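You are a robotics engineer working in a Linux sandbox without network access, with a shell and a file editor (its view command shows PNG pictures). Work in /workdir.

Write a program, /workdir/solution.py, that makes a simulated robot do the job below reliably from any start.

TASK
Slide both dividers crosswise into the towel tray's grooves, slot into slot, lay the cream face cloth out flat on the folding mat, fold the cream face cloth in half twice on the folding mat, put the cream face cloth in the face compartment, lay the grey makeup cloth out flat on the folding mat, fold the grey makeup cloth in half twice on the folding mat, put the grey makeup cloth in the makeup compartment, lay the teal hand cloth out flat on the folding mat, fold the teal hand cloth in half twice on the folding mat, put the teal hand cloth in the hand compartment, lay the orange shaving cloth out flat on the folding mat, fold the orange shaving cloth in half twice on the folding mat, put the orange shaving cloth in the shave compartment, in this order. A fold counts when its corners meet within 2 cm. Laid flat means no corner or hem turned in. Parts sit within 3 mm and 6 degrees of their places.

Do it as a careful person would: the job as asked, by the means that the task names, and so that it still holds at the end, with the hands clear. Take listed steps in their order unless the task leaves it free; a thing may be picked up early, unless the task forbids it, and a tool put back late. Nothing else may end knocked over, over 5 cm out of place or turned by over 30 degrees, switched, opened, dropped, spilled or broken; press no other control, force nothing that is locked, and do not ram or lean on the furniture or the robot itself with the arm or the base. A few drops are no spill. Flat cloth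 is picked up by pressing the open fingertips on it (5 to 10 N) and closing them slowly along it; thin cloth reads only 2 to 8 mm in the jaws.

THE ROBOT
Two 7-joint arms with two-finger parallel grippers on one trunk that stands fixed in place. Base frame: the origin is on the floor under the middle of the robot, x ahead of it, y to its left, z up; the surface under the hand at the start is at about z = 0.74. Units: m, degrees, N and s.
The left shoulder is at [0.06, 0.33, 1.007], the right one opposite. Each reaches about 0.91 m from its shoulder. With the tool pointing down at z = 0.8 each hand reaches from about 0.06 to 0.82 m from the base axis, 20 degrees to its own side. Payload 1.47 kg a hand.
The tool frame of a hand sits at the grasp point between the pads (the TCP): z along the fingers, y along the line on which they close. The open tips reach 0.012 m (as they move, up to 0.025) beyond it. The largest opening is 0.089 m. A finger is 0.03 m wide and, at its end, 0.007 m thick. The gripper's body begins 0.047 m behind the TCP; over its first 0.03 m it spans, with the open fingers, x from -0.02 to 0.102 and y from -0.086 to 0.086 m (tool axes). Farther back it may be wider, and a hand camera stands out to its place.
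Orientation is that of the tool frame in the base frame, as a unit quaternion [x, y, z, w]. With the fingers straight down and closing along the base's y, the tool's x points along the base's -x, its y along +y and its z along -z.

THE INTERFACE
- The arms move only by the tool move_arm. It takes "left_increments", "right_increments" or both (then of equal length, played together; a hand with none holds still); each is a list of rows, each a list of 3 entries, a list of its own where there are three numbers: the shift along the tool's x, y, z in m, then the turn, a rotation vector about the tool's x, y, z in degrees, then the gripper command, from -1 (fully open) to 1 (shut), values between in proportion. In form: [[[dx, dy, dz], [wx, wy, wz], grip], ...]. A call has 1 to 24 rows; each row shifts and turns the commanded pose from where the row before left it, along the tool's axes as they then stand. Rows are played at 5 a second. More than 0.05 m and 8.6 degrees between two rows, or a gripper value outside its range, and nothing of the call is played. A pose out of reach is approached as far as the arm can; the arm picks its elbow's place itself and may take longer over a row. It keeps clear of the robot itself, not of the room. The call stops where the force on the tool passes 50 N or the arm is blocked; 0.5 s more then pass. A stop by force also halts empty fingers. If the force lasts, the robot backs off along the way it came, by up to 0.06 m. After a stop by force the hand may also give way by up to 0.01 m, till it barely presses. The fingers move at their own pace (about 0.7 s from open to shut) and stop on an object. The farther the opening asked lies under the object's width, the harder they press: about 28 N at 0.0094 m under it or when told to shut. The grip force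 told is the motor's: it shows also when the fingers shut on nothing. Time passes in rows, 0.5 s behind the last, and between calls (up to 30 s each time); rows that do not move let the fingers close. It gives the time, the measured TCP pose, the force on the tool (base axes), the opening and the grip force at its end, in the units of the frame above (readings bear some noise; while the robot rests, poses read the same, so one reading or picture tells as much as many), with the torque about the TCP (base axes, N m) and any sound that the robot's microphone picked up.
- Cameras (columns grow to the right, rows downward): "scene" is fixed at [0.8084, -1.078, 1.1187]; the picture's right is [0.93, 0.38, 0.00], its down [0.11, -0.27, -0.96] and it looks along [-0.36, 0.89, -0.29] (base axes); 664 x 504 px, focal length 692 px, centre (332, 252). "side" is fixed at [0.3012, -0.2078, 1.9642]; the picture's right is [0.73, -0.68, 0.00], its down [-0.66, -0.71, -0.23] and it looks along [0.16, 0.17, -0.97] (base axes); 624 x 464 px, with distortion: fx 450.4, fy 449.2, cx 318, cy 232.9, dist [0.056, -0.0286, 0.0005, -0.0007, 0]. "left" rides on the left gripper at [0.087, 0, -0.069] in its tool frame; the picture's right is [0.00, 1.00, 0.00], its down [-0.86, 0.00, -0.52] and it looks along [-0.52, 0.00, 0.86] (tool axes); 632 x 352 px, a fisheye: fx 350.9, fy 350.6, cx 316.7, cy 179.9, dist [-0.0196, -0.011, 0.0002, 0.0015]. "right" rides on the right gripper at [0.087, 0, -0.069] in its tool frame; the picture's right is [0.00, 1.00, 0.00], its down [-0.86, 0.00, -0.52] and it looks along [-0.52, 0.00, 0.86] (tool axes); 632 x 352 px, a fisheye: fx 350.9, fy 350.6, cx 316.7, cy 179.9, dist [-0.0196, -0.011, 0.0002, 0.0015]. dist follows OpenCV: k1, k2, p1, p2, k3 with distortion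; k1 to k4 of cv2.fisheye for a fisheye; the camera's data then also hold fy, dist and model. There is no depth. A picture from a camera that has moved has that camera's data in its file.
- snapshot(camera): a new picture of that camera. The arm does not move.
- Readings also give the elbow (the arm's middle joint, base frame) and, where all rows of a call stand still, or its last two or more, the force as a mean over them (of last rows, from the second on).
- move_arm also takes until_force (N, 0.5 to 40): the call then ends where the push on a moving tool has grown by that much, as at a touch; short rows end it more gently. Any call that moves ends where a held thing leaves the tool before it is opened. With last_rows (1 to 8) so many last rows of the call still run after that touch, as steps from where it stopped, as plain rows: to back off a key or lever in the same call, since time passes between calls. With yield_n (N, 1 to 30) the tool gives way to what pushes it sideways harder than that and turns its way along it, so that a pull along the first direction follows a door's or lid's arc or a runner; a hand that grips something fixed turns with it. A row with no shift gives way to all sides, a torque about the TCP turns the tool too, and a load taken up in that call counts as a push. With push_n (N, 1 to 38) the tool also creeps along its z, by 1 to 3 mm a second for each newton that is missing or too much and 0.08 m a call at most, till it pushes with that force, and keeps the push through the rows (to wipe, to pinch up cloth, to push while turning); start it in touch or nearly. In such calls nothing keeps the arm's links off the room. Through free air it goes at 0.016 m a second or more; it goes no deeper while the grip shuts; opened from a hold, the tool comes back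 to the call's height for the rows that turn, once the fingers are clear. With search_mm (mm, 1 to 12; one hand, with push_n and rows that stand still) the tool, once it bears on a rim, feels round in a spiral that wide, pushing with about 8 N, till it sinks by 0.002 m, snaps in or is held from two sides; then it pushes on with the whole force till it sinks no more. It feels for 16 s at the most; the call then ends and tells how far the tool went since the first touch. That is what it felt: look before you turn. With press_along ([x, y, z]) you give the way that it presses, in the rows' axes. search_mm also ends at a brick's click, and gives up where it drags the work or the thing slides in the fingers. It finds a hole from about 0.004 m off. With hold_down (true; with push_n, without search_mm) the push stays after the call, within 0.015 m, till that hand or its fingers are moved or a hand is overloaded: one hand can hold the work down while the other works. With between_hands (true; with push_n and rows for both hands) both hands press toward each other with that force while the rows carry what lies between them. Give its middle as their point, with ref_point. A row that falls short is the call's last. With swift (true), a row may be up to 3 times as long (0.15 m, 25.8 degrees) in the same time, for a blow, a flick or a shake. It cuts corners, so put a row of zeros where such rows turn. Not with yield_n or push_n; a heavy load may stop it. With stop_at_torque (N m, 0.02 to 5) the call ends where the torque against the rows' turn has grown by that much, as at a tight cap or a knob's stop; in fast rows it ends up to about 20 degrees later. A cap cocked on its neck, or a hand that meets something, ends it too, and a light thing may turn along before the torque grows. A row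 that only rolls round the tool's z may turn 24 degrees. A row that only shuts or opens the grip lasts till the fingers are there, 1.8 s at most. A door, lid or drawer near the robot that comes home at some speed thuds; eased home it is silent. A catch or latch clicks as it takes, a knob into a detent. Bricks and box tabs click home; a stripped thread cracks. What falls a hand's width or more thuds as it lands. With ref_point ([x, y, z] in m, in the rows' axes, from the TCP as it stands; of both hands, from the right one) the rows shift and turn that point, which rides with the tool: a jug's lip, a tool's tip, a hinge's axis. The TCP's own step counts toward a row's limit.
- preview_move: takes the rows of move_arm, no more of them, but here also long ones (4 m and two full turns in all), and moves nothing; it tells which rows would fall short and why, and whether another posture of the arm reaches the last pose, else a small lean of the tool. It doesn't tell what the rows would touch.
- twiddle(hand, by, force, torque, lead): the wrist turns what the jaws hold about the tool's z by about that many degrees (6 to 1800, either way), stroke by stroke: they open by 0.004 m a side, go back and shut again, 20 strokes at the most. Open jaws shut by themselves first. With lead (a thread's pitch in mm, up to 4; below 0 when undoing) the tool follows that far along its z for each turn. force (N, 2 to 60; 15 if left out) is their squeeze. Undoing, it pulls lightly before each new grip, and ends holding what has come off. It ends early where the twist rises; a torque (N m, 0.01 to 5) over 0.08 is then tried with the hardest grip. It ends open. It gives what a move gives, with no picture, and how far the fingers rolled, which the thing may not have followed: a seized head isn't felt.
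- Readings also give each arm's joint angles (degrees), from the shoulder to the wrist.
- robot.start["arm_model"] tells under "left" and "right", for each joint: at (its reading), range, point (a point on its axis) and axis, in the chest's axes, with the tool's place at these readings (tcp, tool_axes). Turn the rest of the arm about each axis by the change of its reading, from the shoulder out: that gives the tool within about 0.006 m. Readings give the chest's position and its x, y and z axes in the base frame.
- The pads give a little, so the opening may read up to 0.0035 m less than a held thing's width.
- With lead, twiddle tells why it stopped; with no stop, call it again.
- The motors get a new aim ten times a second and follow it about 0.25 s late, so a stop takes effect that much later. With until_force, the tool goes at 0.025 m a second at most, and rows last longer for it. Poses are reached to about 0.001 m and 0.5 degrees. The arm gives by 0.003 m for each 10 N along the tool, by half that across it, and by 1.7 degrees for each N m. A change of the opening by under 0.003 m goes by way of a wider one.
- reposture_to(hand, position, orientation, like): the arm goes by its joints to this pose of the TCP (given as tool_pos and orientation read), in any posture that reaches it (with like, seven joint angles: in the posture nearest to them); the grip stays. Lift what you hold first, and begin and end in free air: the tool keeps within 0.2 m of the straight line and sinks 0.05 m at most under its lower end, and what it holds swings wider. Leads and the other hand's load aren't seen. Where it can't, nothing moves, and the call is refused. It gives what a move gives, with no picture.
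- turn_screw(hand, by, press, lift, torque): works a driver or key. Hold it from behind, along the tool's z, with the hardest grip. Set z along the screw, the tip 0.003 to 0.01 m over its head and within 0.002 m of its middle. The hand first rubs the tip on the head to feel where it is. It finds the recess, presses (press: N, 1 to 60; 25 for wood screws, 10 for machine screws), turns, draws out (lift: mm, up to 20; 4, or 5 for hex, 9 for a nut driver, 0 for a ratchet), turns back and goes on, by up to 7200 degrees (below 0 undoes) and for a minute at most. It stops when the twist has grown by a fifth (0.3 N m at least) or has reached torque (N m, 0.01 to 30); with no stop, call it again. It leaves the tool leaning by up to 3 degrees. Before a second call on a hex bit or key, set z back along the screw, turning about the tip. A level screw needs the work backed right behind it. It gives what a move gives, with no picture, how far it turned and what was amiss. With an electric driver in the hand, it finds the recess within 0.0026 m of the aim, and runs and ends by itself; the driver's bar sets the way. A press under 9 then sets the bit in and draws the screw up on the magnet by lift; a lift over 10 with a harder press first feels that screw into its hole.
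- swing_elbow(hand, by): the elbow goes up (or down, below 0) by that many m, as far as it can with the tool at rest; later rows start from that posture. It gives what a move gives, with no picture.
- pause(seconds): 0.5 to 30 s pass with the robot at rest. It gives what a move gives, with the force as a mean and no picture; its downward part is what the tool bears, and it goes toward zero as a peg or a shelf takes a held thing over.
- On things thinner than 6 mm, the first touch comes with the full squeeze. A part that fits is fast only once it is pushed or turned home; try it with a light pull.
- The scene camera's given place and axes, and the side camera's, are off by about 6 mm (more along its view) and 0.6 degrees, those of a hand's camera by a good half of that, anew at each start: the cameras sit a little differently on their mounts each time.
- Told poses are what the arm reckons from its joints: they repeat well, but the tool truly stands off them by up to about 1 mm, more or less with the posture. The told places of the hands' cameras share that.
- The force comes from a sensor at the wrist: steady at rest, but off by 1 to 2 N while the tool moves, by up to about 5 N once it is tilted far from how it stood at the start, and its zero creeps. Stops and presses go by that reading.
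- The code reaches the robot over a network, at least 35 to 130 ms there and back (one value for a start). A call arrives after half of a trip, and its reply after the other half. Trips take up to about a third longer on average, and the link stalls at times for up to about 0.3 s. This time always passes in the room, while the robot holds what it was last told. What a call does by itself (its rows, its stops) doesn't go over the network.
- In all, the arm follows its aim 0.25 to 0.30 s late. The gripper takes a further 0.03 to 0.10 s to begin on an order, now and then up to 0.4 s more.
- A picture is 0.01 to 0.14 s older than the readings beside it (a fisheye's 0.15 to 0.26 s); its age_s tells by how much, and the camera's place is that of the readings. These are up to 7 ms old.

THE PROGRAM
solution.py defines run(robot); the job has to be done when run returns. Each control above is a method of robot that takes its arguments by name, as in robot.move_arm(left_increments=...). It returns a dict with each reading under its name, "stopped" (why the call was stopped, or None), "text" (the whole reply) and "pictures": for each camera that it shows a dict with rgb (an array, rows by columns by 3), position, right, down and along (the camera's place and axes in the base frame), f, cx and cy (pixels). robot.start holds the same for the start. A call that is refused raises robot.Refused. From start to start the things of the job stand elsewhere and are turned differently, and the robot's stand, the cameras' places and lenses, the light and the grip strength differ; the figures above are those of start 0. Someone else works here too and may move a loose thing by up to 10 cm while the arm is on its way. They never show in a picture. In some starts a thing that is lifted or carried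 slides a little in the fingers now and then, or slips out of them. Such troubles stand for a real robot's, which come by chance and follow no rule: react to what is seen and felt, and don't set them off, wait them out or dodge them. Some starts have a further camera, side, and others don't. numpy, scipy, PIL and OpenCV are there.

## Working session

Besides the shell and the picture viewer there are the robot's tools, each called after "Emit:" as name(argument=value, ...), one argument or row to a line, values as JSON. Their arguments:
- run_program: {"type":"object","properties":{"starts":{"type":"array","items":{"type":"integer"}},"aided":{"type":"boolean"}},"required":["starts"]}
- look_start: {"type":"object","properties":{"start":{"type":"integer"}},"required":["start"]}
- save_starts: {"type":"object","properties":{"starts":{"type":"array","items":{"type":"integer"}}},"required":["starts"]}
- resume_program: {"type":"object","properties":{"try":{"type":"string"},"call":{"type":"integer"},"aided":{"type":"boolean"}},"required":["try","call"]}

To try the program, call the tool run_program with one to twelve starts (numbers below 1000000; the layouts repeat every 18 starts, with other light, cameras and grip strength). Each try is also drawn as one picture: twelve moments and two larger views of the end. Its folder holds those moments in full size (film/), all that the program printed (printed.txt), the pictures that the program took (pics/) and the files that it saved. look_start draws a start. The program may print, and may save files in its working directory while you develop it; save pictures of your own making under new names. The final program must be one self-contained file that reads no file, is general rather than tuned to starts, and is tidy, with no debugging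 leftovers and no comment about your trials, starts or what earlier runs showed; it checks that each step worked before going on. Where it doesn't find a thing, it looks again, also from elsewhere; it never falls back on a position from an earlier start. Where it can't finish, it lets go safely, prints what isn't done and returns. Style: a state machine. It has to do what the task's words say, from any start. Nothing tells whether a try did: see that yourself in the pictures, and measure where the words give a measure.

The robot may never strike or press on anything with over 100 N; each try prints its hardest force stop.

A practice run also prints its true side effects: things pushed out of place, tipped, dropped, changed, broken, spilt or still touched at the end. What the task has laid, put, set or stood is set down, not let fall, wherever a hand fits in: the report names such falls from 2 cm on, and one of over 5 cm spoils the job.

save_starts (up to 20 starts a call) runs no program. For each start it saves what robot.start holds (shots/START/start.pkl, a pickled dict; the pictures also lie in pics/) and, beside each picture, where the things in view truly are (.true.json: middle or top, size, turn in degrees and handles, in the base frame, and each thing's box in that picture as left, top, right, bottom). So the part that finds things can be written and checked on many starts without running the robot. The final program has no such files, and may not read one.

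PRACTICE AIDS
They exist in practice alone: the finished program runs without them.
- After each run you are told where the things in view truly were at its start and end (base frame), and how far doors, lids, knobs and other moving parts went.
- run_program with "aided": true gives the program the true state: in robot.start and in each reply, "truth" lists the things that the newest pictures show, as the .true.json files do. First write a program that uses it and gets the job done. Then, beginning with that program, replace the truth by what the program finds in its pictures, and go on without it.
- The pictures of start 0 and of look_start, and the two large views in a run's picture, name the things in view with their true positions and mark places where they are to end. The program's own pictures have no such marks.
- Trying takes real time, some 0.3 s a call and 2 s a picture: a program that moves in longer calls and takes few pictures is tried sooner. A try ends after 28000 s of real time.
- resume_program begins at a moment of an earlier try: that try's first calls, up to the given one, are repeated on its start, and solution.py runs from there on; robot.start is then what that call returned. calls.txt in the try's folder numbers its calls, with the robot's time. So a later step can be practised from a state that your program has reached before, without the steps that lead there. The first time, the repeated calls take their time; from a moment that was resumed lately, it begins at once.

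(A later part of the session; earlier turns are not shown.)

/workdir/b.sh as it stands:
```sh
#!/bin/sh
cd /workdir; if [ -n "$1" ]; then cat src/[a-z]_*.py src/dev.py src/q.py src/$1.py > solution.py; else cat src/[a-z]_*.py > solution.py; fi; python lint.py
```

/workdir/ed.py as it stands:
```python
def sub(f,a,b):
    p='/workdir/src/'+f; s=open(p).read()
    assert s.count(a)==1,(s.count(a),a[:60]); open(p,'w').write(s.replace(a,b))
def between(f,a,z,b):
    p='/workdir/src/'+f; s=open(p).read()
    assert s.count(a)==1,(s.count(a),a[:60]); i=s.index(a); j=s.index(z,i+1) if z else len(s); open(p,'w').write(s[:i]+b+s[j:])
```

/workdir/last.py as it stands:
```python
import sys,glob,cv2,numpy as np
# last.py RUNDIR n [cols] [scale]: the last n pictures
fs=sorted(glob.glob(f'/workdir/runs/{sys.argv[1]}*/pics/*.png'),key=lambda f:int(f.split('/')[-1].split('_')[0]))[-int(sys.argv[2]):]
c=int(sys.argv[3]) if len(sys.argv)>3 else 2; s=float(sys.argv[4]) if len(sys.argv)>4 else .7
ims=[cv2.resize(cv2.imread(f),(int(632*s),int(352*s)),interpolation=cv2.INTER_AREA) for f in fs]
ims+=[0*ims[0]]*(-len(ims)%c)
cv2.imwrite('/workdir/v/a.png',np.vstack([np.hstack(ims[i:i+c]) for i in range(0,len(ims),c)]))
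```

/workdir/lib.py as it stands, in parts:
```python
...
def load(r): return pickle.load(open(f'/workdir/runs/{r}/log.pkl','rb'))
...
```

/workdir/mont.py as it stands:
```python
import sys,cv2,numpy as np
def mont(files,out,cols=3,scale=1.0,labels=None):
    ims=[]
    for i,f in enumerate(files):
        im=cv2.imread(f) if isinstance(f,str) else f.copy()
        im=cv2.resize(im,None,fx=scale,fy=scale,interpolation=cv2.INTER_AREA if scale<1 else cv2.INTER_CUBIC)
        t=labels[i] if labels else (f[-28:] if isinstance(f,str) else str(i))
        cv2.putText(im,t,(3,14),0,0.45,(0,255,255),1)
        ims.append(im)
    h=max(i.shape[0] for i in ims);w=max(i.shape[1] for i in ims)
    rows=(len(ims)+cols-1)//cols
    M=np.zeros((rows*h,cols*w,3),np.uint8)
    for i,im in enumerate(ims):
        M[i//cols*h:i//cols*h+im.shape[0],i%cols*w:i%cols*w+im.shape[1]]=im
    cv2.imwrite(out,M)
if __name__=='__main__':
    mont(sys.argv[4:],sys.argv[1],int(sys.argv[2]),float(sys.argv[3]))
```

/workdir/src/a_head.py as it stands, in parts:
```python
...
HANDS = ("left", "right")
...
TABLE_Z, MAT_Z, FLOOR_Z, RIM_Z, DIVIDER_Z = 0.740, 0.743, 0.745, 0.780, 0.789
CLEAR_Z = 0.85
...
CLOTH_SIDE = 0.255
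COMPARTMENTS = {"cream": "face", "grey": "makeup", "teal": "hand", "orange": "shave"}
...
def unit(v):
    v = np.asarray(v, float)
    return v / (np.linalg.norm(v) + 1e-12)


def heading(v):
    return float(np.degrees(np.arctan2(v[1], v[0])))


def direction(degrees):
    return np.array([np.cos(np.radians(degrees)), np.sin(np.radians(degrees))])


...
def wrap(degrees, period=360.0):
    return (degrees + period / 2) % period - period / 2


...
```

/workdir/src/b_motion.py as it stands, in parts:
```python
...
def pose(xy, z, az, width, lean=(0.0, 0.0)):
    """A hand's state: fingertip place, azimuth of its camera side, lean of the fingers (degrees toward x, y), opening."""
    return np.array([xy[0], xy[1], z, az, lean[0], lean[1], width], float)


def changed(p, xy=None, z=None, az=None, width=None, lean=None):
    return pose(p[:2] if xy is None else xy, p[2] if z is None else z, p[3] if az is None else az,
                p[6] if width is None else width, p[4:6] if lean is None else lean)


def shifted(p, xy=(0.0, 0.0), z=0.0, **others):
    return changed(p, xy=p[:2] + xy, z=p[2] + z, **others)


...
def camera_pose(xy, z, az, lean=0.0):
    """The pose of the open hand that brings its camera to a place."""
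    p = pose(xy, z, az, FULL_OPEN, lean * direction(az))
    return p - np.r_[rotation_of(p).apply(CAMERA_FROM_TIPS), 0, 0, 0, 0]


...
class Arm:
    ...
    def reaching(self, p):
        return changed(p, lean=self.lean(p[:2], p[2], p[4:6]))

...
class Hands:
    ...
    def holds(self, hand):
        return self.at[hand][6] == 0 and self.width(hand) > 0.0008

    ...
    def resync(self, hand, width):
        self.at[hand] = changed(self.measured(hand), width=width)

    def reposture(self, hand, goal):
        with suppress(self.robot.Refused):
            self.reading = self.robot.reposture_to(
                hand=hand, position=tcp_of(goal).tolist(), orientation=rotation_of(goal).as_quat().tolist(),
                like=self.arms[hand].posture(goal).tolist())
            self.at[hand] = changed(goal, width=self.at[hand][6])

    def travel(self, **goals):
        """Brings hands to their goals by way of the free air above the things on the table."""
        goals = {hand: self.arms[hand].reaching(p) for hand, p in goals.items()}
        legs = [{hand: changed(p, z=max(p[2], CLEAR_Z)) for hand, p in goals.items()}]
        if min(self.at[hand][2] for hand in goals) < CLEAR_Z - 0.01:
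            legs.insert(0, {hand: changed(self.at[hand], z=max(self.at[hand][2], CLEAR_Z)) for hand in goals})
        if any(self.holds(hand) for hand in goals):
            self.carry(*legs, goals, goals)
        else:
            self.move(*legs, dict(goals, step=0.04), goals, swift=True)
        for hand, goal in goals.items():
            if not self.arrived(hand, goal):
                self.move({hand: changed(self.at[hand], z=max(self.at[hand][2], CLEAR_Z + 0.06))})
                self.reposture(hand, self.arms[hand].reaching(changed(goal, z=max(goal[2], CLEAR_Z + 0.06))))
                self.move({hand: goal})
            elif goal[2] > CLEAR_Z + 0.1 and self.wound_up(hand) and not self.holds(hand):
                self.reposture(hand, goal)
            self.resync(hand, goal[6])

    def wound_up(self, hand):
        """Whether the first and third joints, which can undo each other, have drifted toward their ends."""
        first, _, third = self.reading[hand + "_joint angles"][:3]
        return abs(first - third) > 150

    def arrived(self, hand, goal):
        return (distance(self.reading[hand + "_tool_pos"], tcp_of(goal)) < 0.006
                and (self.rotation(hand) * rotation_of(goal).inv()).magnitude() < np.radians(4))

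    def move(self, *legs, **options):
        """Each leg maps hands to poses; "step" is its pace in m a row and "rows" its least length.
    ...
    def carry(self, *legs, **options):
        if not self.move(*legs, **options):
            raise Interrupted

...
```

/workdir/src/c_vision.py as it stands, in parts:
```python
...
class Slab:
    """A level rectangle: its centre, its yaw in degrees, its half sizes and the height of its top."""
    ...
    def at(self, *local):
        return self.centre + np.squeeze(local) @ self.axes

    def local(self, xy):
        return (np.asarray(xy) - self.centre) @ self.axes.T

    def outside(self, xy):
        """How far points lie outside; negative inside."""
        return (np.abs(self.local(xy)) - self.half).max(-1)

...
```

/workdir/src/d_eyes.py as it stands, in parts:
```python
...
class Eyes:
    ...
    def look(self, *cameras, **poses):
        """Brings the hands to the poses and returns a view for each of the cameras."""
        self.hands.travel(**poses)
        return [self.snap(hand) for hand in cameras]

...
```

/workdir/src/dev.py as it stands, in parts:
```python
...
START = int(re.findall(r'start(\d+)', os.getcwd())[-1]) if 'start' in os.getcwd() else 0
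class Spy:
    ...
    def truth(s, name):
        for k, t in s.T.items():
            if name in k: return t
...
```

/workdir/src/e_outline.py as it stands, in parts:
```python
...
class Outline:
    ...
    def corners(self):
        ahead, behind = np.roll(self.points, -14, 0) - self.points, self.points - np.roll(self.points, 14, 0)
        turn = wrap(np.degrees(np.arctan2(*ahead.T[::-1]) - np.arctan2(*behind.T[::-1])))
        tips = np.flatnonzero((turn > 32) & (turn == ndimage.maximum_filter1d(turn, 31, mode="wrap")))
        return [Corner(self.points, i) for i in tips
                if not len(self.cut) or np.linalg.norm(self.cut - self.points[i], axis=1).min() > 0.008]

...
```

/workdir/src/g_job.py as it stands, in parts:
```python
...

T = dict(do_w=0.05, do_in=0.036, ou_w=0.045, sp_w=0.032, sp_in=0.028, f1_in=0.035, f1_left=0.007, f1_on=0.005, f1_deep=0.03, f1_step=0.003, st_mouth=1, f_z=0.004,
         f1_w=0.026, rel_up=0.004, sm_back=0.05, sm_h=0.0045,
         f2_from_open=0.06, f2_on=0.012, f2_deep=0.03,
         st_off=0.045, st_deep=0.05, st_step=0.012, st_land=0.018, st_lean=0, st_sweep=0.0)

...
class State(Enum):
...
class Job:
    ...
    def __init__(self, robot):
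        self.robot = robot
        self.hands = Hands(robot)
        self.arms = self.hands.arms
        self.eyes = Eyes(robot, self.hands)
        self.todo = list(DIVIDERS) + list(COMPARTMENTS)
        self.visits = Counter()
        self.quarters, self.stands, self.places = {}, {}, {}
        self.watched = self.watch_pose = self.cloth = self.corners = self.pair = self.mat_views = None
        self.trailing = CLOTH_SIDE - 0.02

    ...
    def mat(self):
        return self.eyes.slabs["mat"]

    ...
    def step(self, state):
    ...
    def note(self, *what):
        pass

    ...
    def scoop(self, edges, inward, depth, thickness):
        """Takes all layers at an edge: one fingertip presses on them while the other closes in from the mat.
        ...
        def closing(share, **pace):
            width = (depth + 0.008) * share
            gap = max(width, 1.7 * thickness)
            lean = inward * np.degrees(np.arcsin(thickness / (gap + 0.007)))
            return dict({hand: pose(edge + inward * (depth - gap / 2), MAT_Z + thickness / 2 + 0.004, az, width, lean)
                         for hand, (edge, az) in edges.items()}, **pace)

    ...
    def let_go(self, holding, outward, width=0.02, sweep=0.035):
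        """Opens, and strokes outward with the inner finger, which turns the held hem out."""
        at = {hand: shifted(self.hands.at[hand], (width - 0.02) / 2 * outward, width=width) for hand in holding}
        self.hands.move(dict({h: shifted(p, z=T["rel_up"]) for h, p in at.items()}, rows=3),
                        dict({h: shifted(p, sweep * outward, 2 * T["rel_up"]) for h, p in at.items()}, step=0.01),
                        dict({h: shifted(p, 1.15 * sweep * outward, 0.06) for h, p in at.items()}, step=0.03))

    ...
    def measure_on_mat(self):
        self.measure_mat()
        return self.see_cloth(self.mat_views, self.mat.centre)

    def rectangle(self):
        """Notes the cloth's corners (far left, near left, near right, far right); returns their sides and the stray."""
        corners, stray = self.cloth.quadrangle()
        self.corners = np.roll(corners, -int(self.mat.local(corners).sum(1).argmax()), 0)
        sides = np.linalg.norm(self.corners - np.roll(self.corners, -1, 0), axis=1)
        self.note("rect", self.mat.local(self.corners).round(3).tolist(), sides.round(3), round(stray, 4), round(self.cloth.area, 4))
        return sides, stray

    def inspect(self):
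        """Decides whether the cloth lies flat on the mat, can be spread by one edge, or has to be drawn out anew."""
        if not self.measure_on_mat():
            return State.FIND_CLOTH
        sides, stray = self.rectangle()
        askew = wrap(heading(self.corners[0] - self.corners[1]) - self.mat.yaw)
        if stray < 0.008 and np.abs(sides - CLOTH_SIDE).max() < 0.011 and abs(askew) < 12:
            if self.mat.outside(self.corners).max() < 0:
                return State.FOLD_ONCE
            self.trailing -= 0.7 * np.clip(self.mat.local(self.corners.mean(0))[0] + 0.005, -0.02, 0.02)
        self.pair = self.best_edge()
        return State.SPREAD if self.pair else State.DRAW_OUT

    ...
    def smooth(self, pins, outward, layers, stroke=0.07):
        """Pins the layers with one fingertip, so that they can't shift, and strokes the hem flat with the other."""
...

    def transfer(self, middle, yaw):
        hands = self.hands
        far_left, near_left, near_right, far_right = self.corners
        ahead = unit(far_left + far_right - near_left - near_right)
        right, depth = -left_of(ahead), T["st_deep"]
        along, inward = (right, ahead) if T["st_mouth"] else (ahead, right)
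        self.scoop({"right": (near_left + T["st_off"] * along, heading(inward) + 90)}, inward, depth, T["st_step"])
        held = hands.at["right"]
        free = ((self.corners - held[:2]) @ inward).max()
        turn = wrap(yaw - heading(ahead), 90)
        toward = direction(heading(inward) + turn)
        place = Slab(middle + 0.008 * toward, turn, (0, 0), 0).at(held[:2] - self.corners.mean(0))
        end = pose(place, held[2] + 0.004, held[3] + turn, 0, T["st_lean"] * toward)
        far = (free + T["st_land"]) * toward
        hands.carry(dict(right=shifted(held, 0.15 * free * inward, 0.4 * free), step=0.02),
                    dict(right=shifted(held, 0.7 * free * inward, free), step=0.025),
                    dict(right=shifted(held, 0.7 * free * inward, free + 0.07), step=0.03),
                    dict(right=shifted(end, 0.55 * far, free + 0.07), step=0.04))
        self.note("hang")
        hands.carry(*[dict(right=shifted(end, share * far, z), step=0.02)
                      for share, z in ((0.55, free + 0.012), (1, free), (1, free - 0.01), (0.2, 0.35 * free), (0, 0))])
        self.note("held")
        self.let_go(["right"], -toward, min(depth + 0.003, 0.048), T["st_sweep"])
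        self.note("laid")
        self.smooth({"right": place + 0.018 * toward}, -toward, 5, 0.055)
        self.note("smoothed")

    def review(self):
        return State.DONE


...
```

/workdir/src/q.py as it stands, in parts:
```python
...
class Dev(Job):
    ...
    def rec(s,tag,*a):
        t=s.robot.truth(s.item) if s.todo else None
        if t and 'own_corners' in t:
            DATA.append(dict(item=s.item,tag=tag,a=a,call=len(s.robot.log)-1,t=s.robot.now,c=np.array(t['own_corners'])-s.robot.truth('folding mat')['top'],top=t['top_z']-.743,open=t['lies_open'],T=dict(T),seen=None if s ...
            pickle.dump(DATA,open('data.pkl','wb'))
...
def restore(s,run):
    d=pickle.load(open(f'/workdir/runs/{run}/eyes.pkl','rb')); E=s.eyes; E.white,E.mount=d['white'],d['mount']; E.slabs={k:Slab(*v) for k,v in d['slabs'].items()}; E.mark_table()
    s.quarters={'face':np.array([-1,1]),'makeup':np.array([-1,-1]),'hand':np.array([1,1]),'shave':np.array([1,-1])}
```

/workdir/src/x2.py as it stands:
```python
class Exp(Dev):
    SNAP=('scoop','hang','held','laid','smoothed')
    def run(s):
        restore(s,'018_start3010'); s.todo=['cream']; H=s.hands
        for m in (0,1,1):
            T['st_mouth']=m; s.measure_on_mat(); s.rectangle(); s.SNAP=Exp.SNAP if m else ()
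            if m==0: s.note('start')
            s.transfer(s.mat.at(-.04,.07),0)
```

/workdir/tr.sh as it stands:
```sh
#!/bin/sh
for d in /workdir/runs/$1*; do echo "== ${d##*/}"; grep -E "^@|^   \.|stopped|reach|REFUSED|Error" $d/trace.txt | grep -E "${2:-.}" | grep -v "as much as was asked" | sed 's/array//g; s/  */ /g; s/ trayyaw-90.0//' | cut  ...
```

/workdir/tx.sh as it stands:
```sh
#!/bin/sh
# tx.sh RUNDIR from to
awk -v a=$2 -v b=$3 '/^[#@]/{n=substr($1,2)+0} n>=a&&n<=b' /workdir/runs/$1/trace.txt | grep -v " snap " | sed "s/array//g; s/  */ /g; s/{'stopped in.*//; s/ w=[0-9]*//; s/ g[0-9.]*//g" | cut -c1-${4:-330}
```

View /workdir/v/a.png

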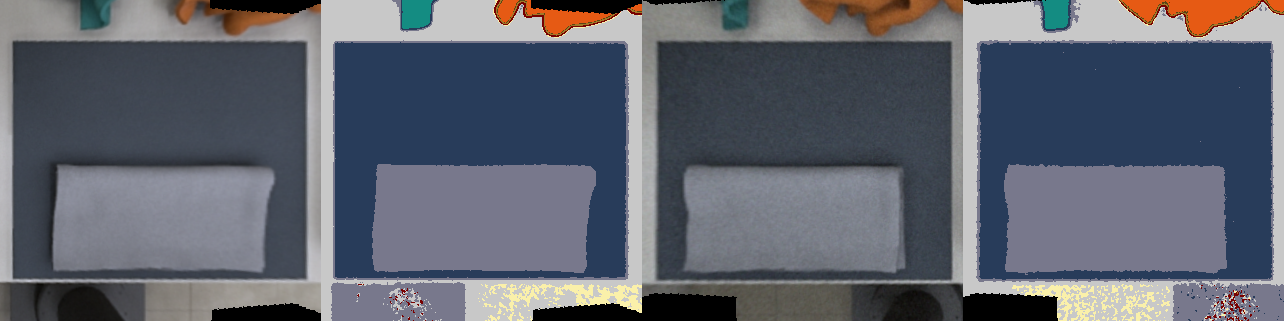

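```bash
cd /workdir && grep -c "out of reach" runs/028*/trace.txt; python - <<'E'
from lib import *
L=load('028_start3122')
print(L[0][2]['arm_model']['right']['range'])
for i in list(range(163,187)):
    n,k,r=L[i]
    if n!='snapshot': print(i,n[:4],np.round(r['right_joint angles']),r['right_tool_pos'],r['right_elbow'])
print([v for k,v in L[183][2].items() if 'out of reach' in k])
import collections
for d in sorted(glob.glob('runs/028*')):
    L=load(d[5:]); print(d[-4:],sum(n=='reposture_to' for n,k,r in L),[(h,int(np.abs([r[h+'_joint angles'][0] for n,k,r in L if h+'_joint angles' in r]).max())) for h in HANDS],[(i,k[0],v[:60]) for i,(n,_,r) in enumerate(L) for k,v in r.items() if 'out of reach' in k][:3])
E
```

```text
runs/028_start3118/trace.txt:1
runs/028_start3119/trace.txt:0
runs/028_start3120/trace.txt:1
runs/028_start3121/trace.txt:0
runs/028_start3122/trace.txt:3
runs/028_start3123/trace.txt:2
[[-175.0, 175.0], [-116.0, 118.0], [-175.0, 175.0], [-3.0, 181.0], [-175.0, 175.0], [-95.0, 178.0], [-175.0, 175.0]]
163 move [ 56.  39. -30. 101.  26.  47.  94.] [0.5645, -0.0508, 0.7775] [0.2059, -0.165, 1.207]
164 move [ 53.  40. -33.  90.  24.  58.  94.] [0.6041, -0.0506, 0.8375] [0.2159, -0.1709, 1.2051]
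165 move [ 74.   5. -40.  92.  -3.  88. 124.] [0.4634, -0.0719, 1.0882] [0.111, -0.2759, 1.2951]
166 repo [ 74.   5. -40.  92.  -3.  88. 124.] [0.4635, -0.0719, 1.0881] [0.1111, -0.2749, 1.2951]
169 move [ 56.  41. -31.  98.  27.  49. 103.] [0.5692, -0.04, 0.7775] [0.2088, -0.158, 1.199]
170 move [ 57.  40. -31. 100.  27.  46. 103.] [0.5648, -0.0381, 0.7713] [0.2061, -0.1567, 1.2011]
171 move [ 80.  13. -34. 140.  14.  29. 125.] [0.3561, -0.0344, 0.7763] [0.1079, -0.227, 1.2818]
172 move [ 84.   1. -37. 141.   1.  38. 136.] [0.3386, -0.0341, 0.8311] [0.097, -0.2853, 1.2989]
173 move [ 89.   8. -45. 136.  12.  40. 125.] [0.3588, -0.0347, 0.82] [0.0978, -0.252, 1.292]
175 move [ 86.   7. -54.  92.  -1.  88. 122.] [0.4647, -0.0731, 1.0864] [0.1068, -0.2681, 1.294]
178 move [ 95. -10. -42. 145. -10.  42. 150.] [0.2888, -0.0313, 0.8531] [0.0961, -0.3379, 1.302]
181 move [ 156.  -20. -124.  143.  -23.   23.   52.] [0.3876, -0.0661, 0.7739] [0.193, -0.3407, 1.273]
182 move [ 146.  -28. -119.  147.  -24.   10.   45.] [0.3887, -0.0569, 0.7693] [0.218, -0.3821, 1.2541]
183 move [175. -76. -95. 101. -77.  80.  95.] [0.3895, 0.1339, 0.8089] [0.348, -0.3009, 1.076]
184 move [175. -80. -91. 100. -81.  85.  96.] [0.3891, 0.1345, 0.8102] [0.352, -0.302, 1.0551]
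185 move [175. -89. -89. 101. -89.  87.  96.] [0.3885, 0.1403, 0.7794] [0.356, -0.3022, 1.014]
['row 11 (row 11: joint 1 at its end (1 is at the shoulder); short by 0.016 m and 1.0 degrees)']
3118 6 [('left', 125), ('right', 175)] [(254, 'r', 'row 1 (row 1: joint 1 at its end (1 is at the shoulder); sho')]
3119 8 [('left', 154), ('right', 156)] []
3120 8 [('left', 175), ('right', 157)] [(243, 'l', 'row 6 (row 6: joint 1 at its end (1 is at the shoulder); sho')]
3121 7 [('left', 142), ('right', 156)] []
3122 8 [('left', 156), ('right', 175)] [(183, 'r', 'row 11 (row 11: joint 1 at its end (1 is at the shoulder); s'), (184, 'r', 'row 1 (row 1: joint 1 at its end (1 is at the shoulder); sho'), (185, 'r', 'row 15 (row 15: joint 1 at its end (1 is at the shoulder); s')]
3123 10 [('left', 175), ('right', 175)] [(174, 'r', 'row 7 (row 7: joint 1 at its end (1 is at the shoulder); sho'), (363, 'l', 'row 12 (row 12: joint 1 at its end (1 is at the shoulder); s')]
```

```bash
cd /workdir && python - <<'E'
from ed import *
between('b_motion.py','            if not self.arrived(hand, goal):','            self.resync(hand, goal[6])','''            if not self.arrived(hand, goal) or (self.wound_up(hand) and not self.holds(hand)):
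                self.move({hand: changed(self.at[hand], z=max(self.at[hand][2], CLEAR_Z + 0.06))})
                self.reposture(hand, self.arms[hand].reaching(changed(goal, z=max(goal[2], CLEAR_Z + 0.06))))
                self.move({hand: goal})
''')
sub('b_motion.py','abs(first - third) > 150','abs(first - third) > 170')
sub('g_job.py','f1_left=0.007','f1_left=0.009')
sub('g_job.py','f2_on=0.012','f2_on=0.007')
sub('g_job.py','self.trailing = CLOTH_SIDE - 0.02','self.trailing = CLOTH_SIDE - 0.016')
sub('g_job.py','''            if self.mat.outside(self.corners).max() < 0:
                return State.FOLD_ONCE
            self.trailing -= 0.7 * np.clip(self.mat.local(self.corners.mean(0))[0] + 0.005, -0.02, 0.02)''','''            if self.mat.outside(self.corners).max() < 0 and self.mat.outside(self.corners[1]) < -0.012:
                return State.FOLD_ONCE
            self.trailing -= 0.7 * np.clip(self.mat.local(self.corners.mean(0))[0] - 0.002, -0.02, 0.02)''')
sub('g_job.py','width = (depth + 0.008) * share','width = (depth + 0.006) * share')
sub('g_job.py','turn = wrap(yaw - heading(ahead), 90)','turn = wrap(yaw - heading(ahead) - 5 * T["st_mouth"], 90)')
sub('g_job.py','''(near_left + T["st_off"] * along, heading''','''(near_left + T["st_off"] * unit(near_right - near_left), heading''')
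E
cat > src/x3.py <<'E'
VAR=dict(f1_deep=(.024,.032),f2_deep=(.032,.035),st_off=(.048,.064),st_deep=(.044,.052),st_step=(.011,.014))
class Exp(Dev):
    LIMIT=850; SNAP=('laid',); LOOPS=3
    def tune(s):
        k=(START%6)*4+list(COMPARTMENTS).index(s.item); r=np.random.default_rng(5)
        for n,v in VAR.items(): T[n]=v[r.permutation(24)[k]%len(v)]
    def close(s,tag,hand,floor):
        c=np.array(s.robot.truth(s.item)['own_corners'])[:,:2].mean(0)
        for n,o,h,l in (('A',0,.27,12),('B',.04,.18,0)):
            s.eyes.look(hand,**{hand:camera_pose(c+(-o,o),floor+h,90,l)}); s.rec(tag+n)
    def next_item(s):
        if s.item in COMPARTMENTS: s.close('t','right',FLOOR_Z)
        return super().next_item()
E
(cat src/x3.py; cat <<'E'
    SNAP=('scoop','held','laid','smoothed')
    def run(s):
        restore(s,'018_start3010'); s.todo=['cream']; H=s.hands
        st=State.INSPECT
        s.measure_on_mat(); s.rectangle(); st=State.FOLD_ONCE
        for k in range(3): st=s.step(st)
E
) > src/x2.py && ./b.sh x2
```

```text
built ok 1484 lines
```

Emit:
resume_program(
  try="018_start3010",
  call=88,
  aided=true,
)

```text
start 3010: the program ran to its end; ended at 256 s after 44 calls; force stops 0; side effects: none; picture: runs/030_start3010/film.png
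truly, at the start (base frame, m): short tray divider middle [0.645, -0.42, 0.766], turned -90.0 degrees; long tray divider middle [0.685, -0.42, 0.766], turned -90.0 degrees; cream face cloth middle [0.323, 0.295, 0.76], its own corners [[0.255, 0.229, 0.743], [0.34, 0.251, 0.743], [0.408, 0.245, 0.746], [0.283, 0.416, 0.748]], 37% lying open; folding mat top [0.365, 0.0, 0.743], turned -90.0 degrees; face compartment top [0.339, -0.305, 0.745], turned -90.0 degrees; grey makeup cloth middle [0.625, 0.327, 0.76], its own corners [[0.678, 0.252, 0.743], [0.662, 0.342, 0.743], [0.661, 0.418, 0.743], [0.51, 0.281, 0.748]], 36% lying open; makeup compartment top [0.339, -0.476, 0.745], turned -90.0 degrees; teal hand cloth middle [0.622, 0.113, 0.758], its own corners [[0.626, 0.202, 0.749], [0.677, 0.11, 0.743], [0.49, 0.065, 0.746], [0.702, 0.032, 0.745]], 37% lying open; hand compartment top [0.52, -0.305, 0.745], turned -90.0 degrees; orange shaving cloth middle [0.596, -0.111, 0.759], its own corners [[0.535, -0.031, 0.743], [0.551, -0.126, 0.743], [0.55, -0.201, 0.745], [0.722, -0.068, 0.749]], 39% lying open; shave compartment top [0.52, -0.476, 0.745], turned -90.0 degrees; bamboo towel tray middle [0.43, -0.39, 0.76], turned -90.0 degrees
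truly, at the end (base frame, m): short tray divider middle [0.438, -0.395, 0.767], turned -90.0 degrees; long tray divider middle [0.438, -0.394, 0.767], turned 0.0 degrees; cream face cloth middle [0.353, -0.311, 0.759], its own corners [[0.287, -0.253, 0.763], [0.299, -0.242, 0.753], [0.299, -0.251, 0.748], [0.286, -0.288, 0.751]], 27% lying open; folding mat top [0.365, 0.0, 0.743], turned -90.0 degrees; face compartment top [0.346, -0.31, 0.745], turned -90.0 degrees; grey makeup cloth middle [0.625, 0.327, 0.76], its own corners [[0.678, 0.252, 0.743], [0.662, 0.342, 0.743], [0.661, 0.418, 0.743], [0.51, 0.281, 0.748]], 36% lying open; makeup compartment top [0.347, -0.481, 0.745], turned -90.0 degrees; teal hand cloth middle [0.622, 0.113, 0.758], its own corners [[0.626, 0.202, 0.749], [0.677, 0.11, 0.743], [0.49, 0.065, 0.746], [0.702, 0.032, 0.745]], 37% lying open; hand compartment top [0.527, -0.309, 0.745], turned -90.0 degrees; orange shaving cloth middle [0.596, -0.111, 0.759], its own corners [[0.535, -0.031, 0.743], [0.551, -0.126, 0.743], [0.55, -0.201, 0.745], [0.722, -0.068, 0.749]], 39% lying open; shave compartment top [0.528, -0.48, 0.745], turned -90.0 degrees; bamboo towel tray middle [0.437, -0.395, 0.76], turned -90.0 degrees
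wall 258 began 21:15:14
```

```bash
cd /workdir && ./tr.sh 030 . 130; python last.py 030 16 4 0.6
```

```text
== 030_start3010
 . rect [[0.116, 0.127], [-0.139, 0.127], [-0.135, -0.128], [0.121, -0.123]] [0.255 0.255 0.256 0.25 ] 0.0039 0.0652 | 
 . scoop 0.0032 0.0061 | [[-134,-128,5],[110,-122,14],[101,121,24],[-137,129,5]] open0.96 top24 d[239,243,244,257,343,352]
 . held | [[-134,-128,5],[-118,-120,21],[-115,133,30],[-137,129,5]] open0.52 top30 d[24,34,250,253,257,263]
 . free | [[-134,-128,4],[-124,-120,13],[-130,136,10],[-137,129,5]] open0.52 top25 d[11,16,249,256,257,264]
 . f1 | [[-134,-128,4],[-126,-121,12],[-130,135,10],[-137,129,5]] open0.52 top25 d[10,13,250,256,257,263]
 . rect [[-0.012, 0.127], [-0.139, 0.137], [-0.135, -0.129], [-0.008, -0.125]] [0.128 0.265 0.127 0.252] 0.0081 0.0333 | 
@13 t=193 cream FOLD_ONCE -> FOLD_AGAIN [[-134,-128,4],[-126,-121,12],[-130,135,10],[-137,129,5]] open0.52 top25 d[10,13,250,256,2
 . scoop 0.0076 | [[-124,-128,3],[-119,-114,30],[-131,134,10],[-137,129,5]] open0.5 top30 d[9,31,245,249,257,262]
 . held | [[-120,80,38],[-125,117,47],[-130,134,14],[-137,129,5]] open0.25 top47 d[12,37,38,45,60,61]
 . free | [[-138,132,21],[-129,142,16],[-131,134,9],[-137,129,4]] open0.27 top37 d[9,11,14,14,17,19]
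 . f2 | [[-139,131,20],[-129,142,15],[-131,134,9],[-137,129,4]] open0.27 top36 d[9,10,14,16,16,19]
 . rect [[-0.008, 0.135], [-0.145, 0.139], [-0.147, 0.008], [-0.012, 0.015]] [0.137 0.131 0.135 0.121] 0.0129 0.0173 | 
@23 t=217 cream FOLD_AGAIN -> STOW [[-139,131,20],[-129,142,15],[-131,134,9],[-137,129,4]] open0.27 top36 d[9,10,14,16,16,19]
 . scoop 0.0252 | [[-158,128,28],[-150,141,19],[-152,133,11],[-144,128,3]] open0.26 top39 d[11,12,18,19,21,29]
 . hang | [[30,-262,226],[28,-248,211],[21,-257,205],[18,-261,190]] open0.12 top226 d[13,16,21,23,27,38]
 . held | [[-34,-256,55],[-40,-242,40],[-44,-250,33],[-67,-276,16]] open0.24 top55 d[11,21,25,39,50,55]
 . laid | [[-70,-252,30],[-60,-241,18],[-60,-251,11],[-73,-291,12]] open0.27 top38 d[12,19,21,42,43,52]
 . smoothed | [[-78,-253,20],[-66,-242,10],[-66,-251,5],[-79,-288,8]] open0.27 top37 d[10,19,19,37,39,48]
@44 t=256 cream STOW -> REVIEW [[-78,-253,20],[-66,-242,10],[-66,-251,5],[-79,-288,8]] open0.27 top37 d[10,19,19,37,39,48]
```

View /workdir/v/a.png

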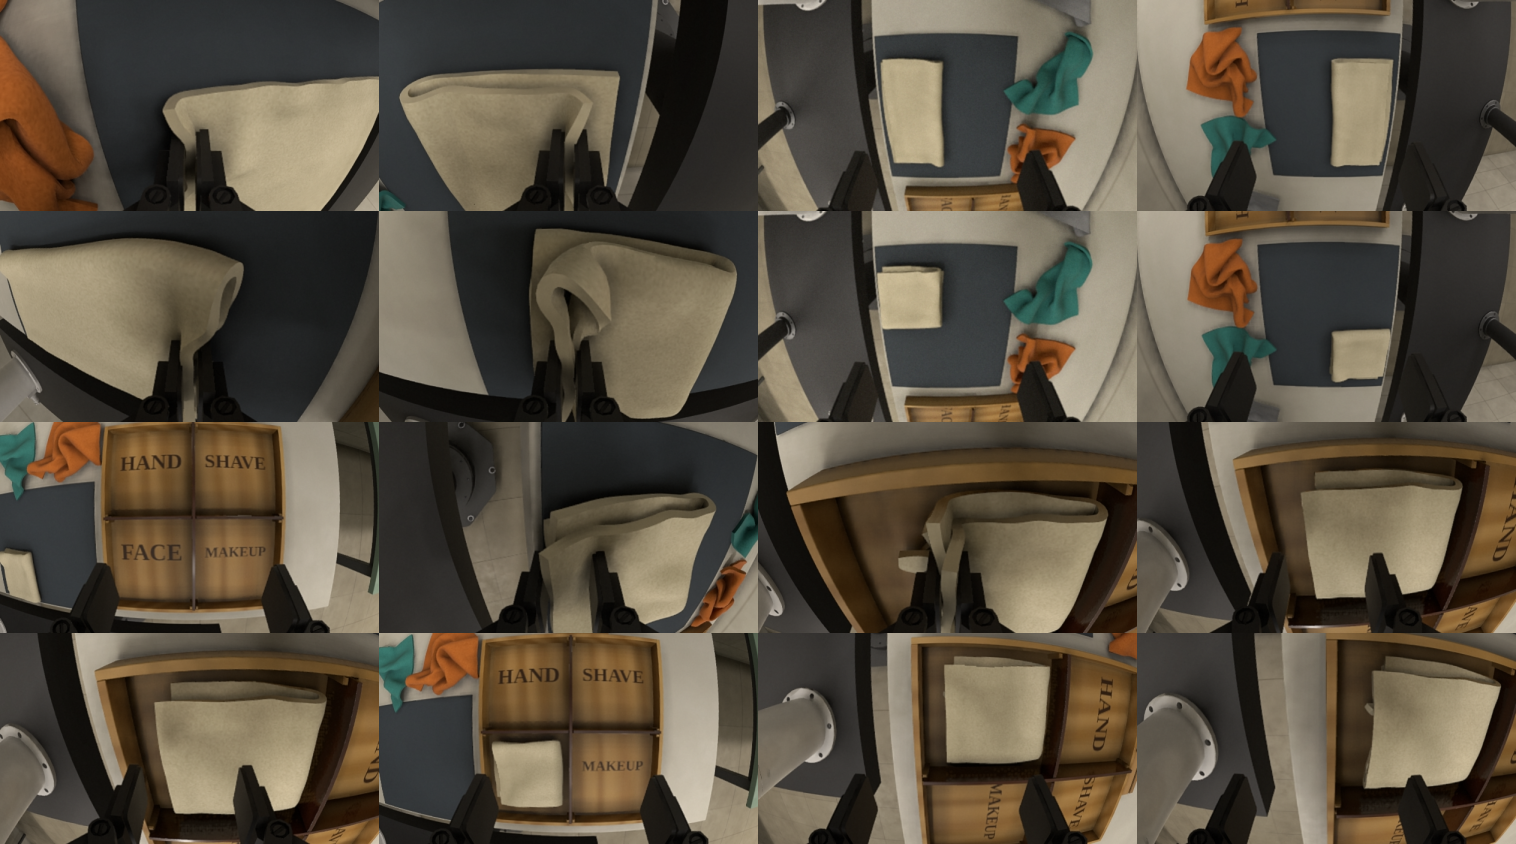

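```bash
cd /workdir && wc -l runs/030*/calls.txt; sed -n 112,122p runs/030*/calls.txt | cut -c1-100; ./tx.sh runs/030_start3010 24 36 | cut -c1-150
```

```text
132 runs/030_start3010/calls.txt
112 219.8 s move_arm
113 219.9 s snapshot
114 223.5 s move_arm
115 227.2 s move_arm
116 227.3 s snapshot
117 232.0 s move_arm
118 235.8 s move_arm
119 236.0 s snapshot
120 237.9 s move_arm
121 238.0 s snapshot
122 243.0 s move_armawk: fatal: cannot open file `/workdir/runs/runs/030_start3010/trace.txt' for reading: No such file or directory
```

```bash
cd /workdir && cat > src/x2.py <<'E'
class Exp(Dev):
    SNAP=('x',)
    def run(s):
        restore(s,'018_start3010'); s.todo=['cream']
        rows=pickle.load(open('/workdir/runs/030_start3010/log.pkl','rb'))[30][1]['right_increments']
        s.note('x',len(rows))
        for i in range(0,len(rows),2):
            s.robot.move_arm(right_increments=rows[i:i+2]); s.note('x',s.robot.log[-1][2]['right_tool_pos'])
E
./b.sh x2
```

```text
built ok 1473 lines
```

Emit:
resume_program(
  try="030_start3010",
  call=117,
  aided=true,
)

```text
start 3010: the program ran to its end; ended at 242 s after 17 calls; force stops 0; side effects: spa face is still touched; picture: runs/031_start3010/film.png
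truly, at the start (base frame, m): short tray divider middle [0.645, -0.42, 0.766], turned -90.0 degrees; long tray divider middle [0.685, -0.42, 0.766], turned -90.0 degrees; cream face cloth middle [0.323, 0.295, 0.76], its own corners [[0.255, 0.229, 0.743], [0.34, 0.251, 0.743], [0.408, 0.245, 0.746], [0.283, 0.416, 0.748]], 37% lying open; folding mat top [0.365, 0.0, 0.743], turned -90.0 degrees; face compartment top [0.339, -0.305, 0.745], turned -90.0 degrees; grey makeup cloth middle [0.625, 0.327, 0.76], its own corners [[0.678, 0.252, 0.743], [0.662, 0.342, 0.743], [0.661, 0.418, 0.743], [0.51, 0.281, 0.748]], 36% lying open; makeup compartment top [0.339, -0.476, 0.745], turned -90.0 degrees; teal hand cloth middle [0.622, 0.113, 0.758], its own corners [[0.626, 0.202, 0.749], [0.677, 0.11, 0.743], [0.49, 0.065, 0.746], [0.702, 0.032, 0.745]], 37% lying open; hand compartment top [0.52, -0.305, 0.745], turned -90.0 degrees; orange shaving cloth middle [0.596, -0.111, 0.759], its own corners [[0.535, -0.031, 0.743], [0.551, -0.126, 0.743], [0.55, -0.201, 0.745], [0.722, -0.068, 0.749]], 39% lying open; shave compartment top [0.52, -0.476, 0.745], turned -90.0 degrees; bamboo towel tray middle [0.43, -0.39, 0.76], turned -90.0 degrees
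truly, at the end (base frame, m): short tray divider middle [0.438, -0.395, 0.767], turned -90.0 degrees; long tray divider middle [0.438, -0.394, 0.767], turned 0.0 degrees; cream face cloth middle [0.359, -0.31, 0.761], its own corners [[0.331, -0.256, 0.799], [0.325, -0.242, 0.784], [0.321, -0.251, 0.777], [0.302, -0.27, 0.759]], 24% lying open; folding mat top [0.365, 0.0, 0.743], turned -90.0 degrees; face compartment top [0.346, -0.31, 0.745], turned -90.0 degrees; grey makeup cloth middle [0.625, 0.327, 0.76], its own corners [[0.678, 0.252, 0.743], [0.662, 0.342, 0.743], [0.661, 0.418, 0.743], [0.51, 0.281, 0.748]], 36% lying open; makeup compartment top [0.347, -0.481, 0.745], turned -90.0 degrees; teal hand cloth middle [0.622, 0.113, 0.758], its own corners [[0.626, 0.202, 0.749], [0.677, 0.11, 0.743], [0.49, 0.065, 0.746], [0.702, 0.032, 0.745]], 37% lying open; hand compartment top [0.527, -0.309, 0.745], turned -90.0 degrees; orange shaving cloth middle [0.596, -0.111, 0.759], its own corners [[0.535, -0.031, 0.743], [0.551, -0.126, 0.743], [0.55, -0.201, 0.745], [0.722, -0.068, 0.749]], 39% lying open; shave compartment top [0.528, -0.48, 0.745], turned -90.0 degrees; bamboo towel tray middle [0.437, -0.395, 0.76], turned -90.0 degrees
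wall 45 began 21:36:17
```

```bash
cd /workdir && ./tr.sh 031 . 110; python last.py 031 12 4 0.6
```

```text
== 031_start3010
 . x 16 | [[30,-262,226],[28,-248,211],[21,-257,205],[18,-261,190]] open0.12 top226 d[13,16,21,23,27,38]
 . x [0.3915, -0.2918, 0.918] | [[30,-261,187],[27,-247,172],[20,-255,166],[18,-260,151]] open0.13 top187 d[12
 . x [0.4102, -0.293, 0.8943] | [[48,-262,163],[46,-248,148],[39,-257,142],[36,-262,127]] open0.12 top163 d[13
 . x [0.446, -0.2957, 0.8868] | [[84,-264,156],[82,-251,141],[75,-259,135],[73,-264,120]] open0.12 top156 d[12
 . x [0.4298, -0.2956, 0.8671] | [[68,-264,136],[65,-251,121],[58,-259,115],[56,-264,100]] open0.13 top136 d[1
 . x [0.3983, -0.2927, 0.8489] | [[36,-261,118],[33,-248,103],[27,-256,97],[25,-261,81]] open0.15 top118 d[12,
 . x [0.3658, -0.2904, 0.8296] | [[4,-259,98],[1,-246,84],[-5,-254,78],[-8,-259,61]] open0.2 top98 d[12,18,19,
 . x [0.3414, -0.288, 0.8083] | [[-20,-257,77],[-25,-243,62],[-30,-252,56],[-34,-257,38]] open0.24 top77 d[12,
 . x [0.3283, -0.2869, 0.7869] | [[-34,-256,56],[-40,-243,41],[-43,-251,34],[-63,-270,16]] open0.24 top56 d[11
```

View /workdir/v/a.png

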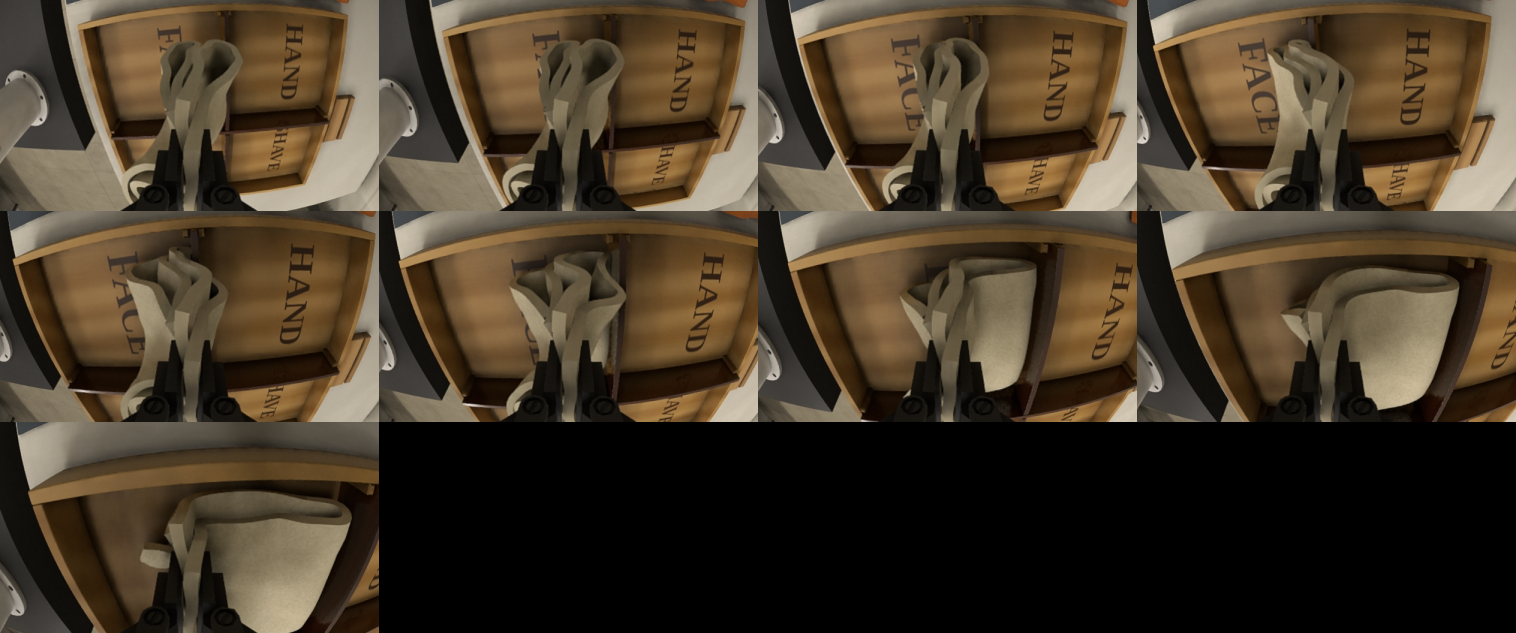

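```bash
cd /workdir
python - <<'E'
from ed import *
between('g_job.py','    def transfer(self','    def review(self','''    def transfer(self, middle, yaw):
        hands = self.hands
        far_left, near_left, near_right, far_right = self.corners
        ahead = unit(far_left + far_right - near_left - near_right)
        self.scoop({"right": (near_left + T["st_off"] * unit(near_right - near_left), heading(ahead) + 90)}, ahead,
                   T["st_deep"], T["st_step"])
        held = hands.at["right"]
        hands.carry(*[dict(right=shifted(held, way * ahead, z), step=0.025)
                      for way, z in ((0.014, 0.036), (0.06, 0.09), (0.06, 0.17))])
        self.lay_in(middle, wrap(yaw, 90), Slab(self.corners.mean(0), heading(ahead), (0, 0), 0).local(held[:2]))

    def lay_in(self, middle, yaw, grip):
        """Trails the hanging cloth in over the compartment's far wall, which keeps its layers taut."""
        ahead = direction(yaw)
        place = Slab(middle + T["st_fwd"] * ahead, yaw, (0, 0), 0).at(grip)

        def over(way, z, **pace):
            return dict(right=pose(place + way * ahead, FLOOR_Z + z, yaw + 90 + T["st_turn"], 0), **pace)

        self.hands.carry(over(0.135, 0.18, step=0.04))
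        self.note("hang")
        for w in ((0.135, 0.115), (0.045, 0.075), (0.005, 0.055), (0, T["st_z"])):
            self.hands.carry(over(*w, step=0.02))
            self.note("held")
        self.let_go(["right"], -ahead, 0.048, 0.0)
        self.note("laid")
        self.smooth({"right": place + 0.018 * ahead}, -ahead, 5, 0.055)
        self.note("smoothed")

''')
sub('g_job.py','st_land=0.018, st_lean=0, st_sweep=0.0','st_fwd=0.002, st_turn=-3, st_z=0.026')
sub('g_job.py','st_mouth=1, ','')
E
cat > src/x2.py <<'E'
class Exp(Dev):
    SNAP=('hang','held','laid','smoothed')
    def run(s):
        restore(s,'018_start3010'); s.todo=['cream']; s.hands.resync('right',0)
        s.lay_in(np.array([.346,-.31]),0,np.array([-.026,.02]))
        s.eyes.look('right',right=camera_pose((.3,-.25),1.0,90,12))
E
./b.sh x2
```

```text
built ok 1473 lines
```

Emit:
resume_program(
  try="030_start3010",
  call=117,
  aided=true,
)

```text
start 3010: the program ran to its end; ended at 254 s after 19 calls; force stops 0; side effects: none; picture: runs/032_start3010/film.png
truly, at the start (base frame, m): short tray divider middle [0.645, -0.42, 0.766], turned -90.0 degrees; long tray divider middle [0.685, -0.42, 0.766], turned -90.0 degrees; cream face cloth middle [0.323, 0.295, 0.76], its own corners [[0.255, 0.229, 0.743], [0.34, 0.251, 0.743], [0.408, 0.245, 0.746], [0.283, 0.416, 0.748]], 37% lying open; folding mat top [0.365, 0.0, 0.743], turned -90.0 degrees; face compartment top [0.339, -0.305, 0.745], turned -90.0 degrees; grey makeup cloth middle [0.625, 0.327, 0.76], its own corners [[0.678, 0.252, 0.743], [0.662, 0.342, 0.743], [0.661, 0.418, 0.743], [0.51, 0.281, 0.748]], 36% lying open; makeup compartment top [0.339, -0.476, 0.745], turned -90.0 degrees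; teal hand cloth middle [0.622, 0.113, 0.758], its own corners [[0.626, 0.202, 0.749], [0.677, 0.11, 0.743], [0.49, 0.065, 0.746], [0.702, 0.032, 0.745]], 37% lying open; hand compartment top [0.52, -0.305, 0.745], turned -90.0 degrees; orange shaving cloth middle [0.596, -0.111, 0.759], its own corners [[0.535, -0.031, 0.743], [0.551, -0.126, 0.743], [0.55, -0.201, 0.745], [0.722, -0.068, 0.749]], 39% lying open; shave compartment top [0.52, -0.476, 0.745], turned -90.0 degrees; bamboo towel tray middle [0.43, -0.39, 0.76], turned -90.0 degrees
truly, at the end (base frame, m): short tray divider middle [0.438, -0.395, 0.767], turned -90.0 degrees; long tray divider middle [0.438, -0.394, 0.767], turned 0.0 degrees; cream face cloth middle [0.35, -0.308, 0.758], its own corners [[0.275, -0.26, 0.764], [0.287, -0.243, 0.759], [0.284, -0.252, 0.751], [0.303, -0.244, 0.748]], 28% lying open; folding mat top [0.365, 0.0, 0.743], turned -90.0 degrees; face compartment top [0.346, -0.31, 0.745], turned -90.0 degrees; grey makeup cloth middle [0.625, 0.327, 0.76], its own corners [[0.678, 0.252, 0.743], [0.662, 0.342, 0.743], [0.661, 0.418, 0.743], [0.51, 0.281, 0.748]], 36% lying open; makeup compartment top [0.347, -0.481, 0.745], turned -90.0 degrees; teal hand cloth middle [0.622, 0.113, 0.758], its own corners [[0.626, 0.202, 0.749], [0.677, 0.11, 0.743], [0.49, 0.065, 0.746], [0.702, 0.032, 0.745]], 37% lying open; hand compartment top [0.527, -0.309, 0.745], turned -90.0 degrees; orange shaving cloth middle [0.596, -0.111, 0.759], its own corners [[0.535, -0.031, 0.743], [0.551, -0.126, 0.743], [0.55, -0.201, 0.745], [0.722, -0.068, 0.749]], 39% lying open; shave compartment top [0.528, -0.48, 0.745], turned -90.0 degrees; bamboo towel tray middle [0.437, -0.395, 0.76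], turned -90.0 degrees
wall 78 began 21:40:27
```

```bash
cd /workdir && ./tr.sh 032 . 110; python last.py 032 8 4 0.6
```

```text
== 032_start3010
 . hang | [[94,-257,218],[92,-244,203],[85,-252,197],[82,-257,182]] open0.13 top218 d[12,16,20,23,27,38]
 . held | [[94,-257,153],[91,-244,138],[85,-253,132],[82,-257,117]] open0.13 top153 d[12,16,20,23,26,38]
 . held | [[3,-258,114],[-1,-245,99],[-6,-253,93],[-10,-257,75]] open0.21 top114 d[11,19,20,23,28,41]
 . held | [[-36,-258,94],[-41,-244,79],[-46,-253,73],[-63,-244,8]] open0.24 top94 d[12,21,24,68,74,91]
 . held | [[-42,-258,65],[-47,-244,50],[-52,-253,44],[-62,-243,8]] open0.24 top65 d[12,21,24,39,45,62]
 . laid | [[-90,-259,21],[-78,-242,16],[-82,-251,8],[-62,-243,5]] open0.28 top35 d[13,17,19,21,22,36]
 . smoothed | [[-90,-260,21],[-78,-243,16],[-81,-252,8],[-62,-244,5]] open0.28 top34 d[12,18,19,21,21,36]
```

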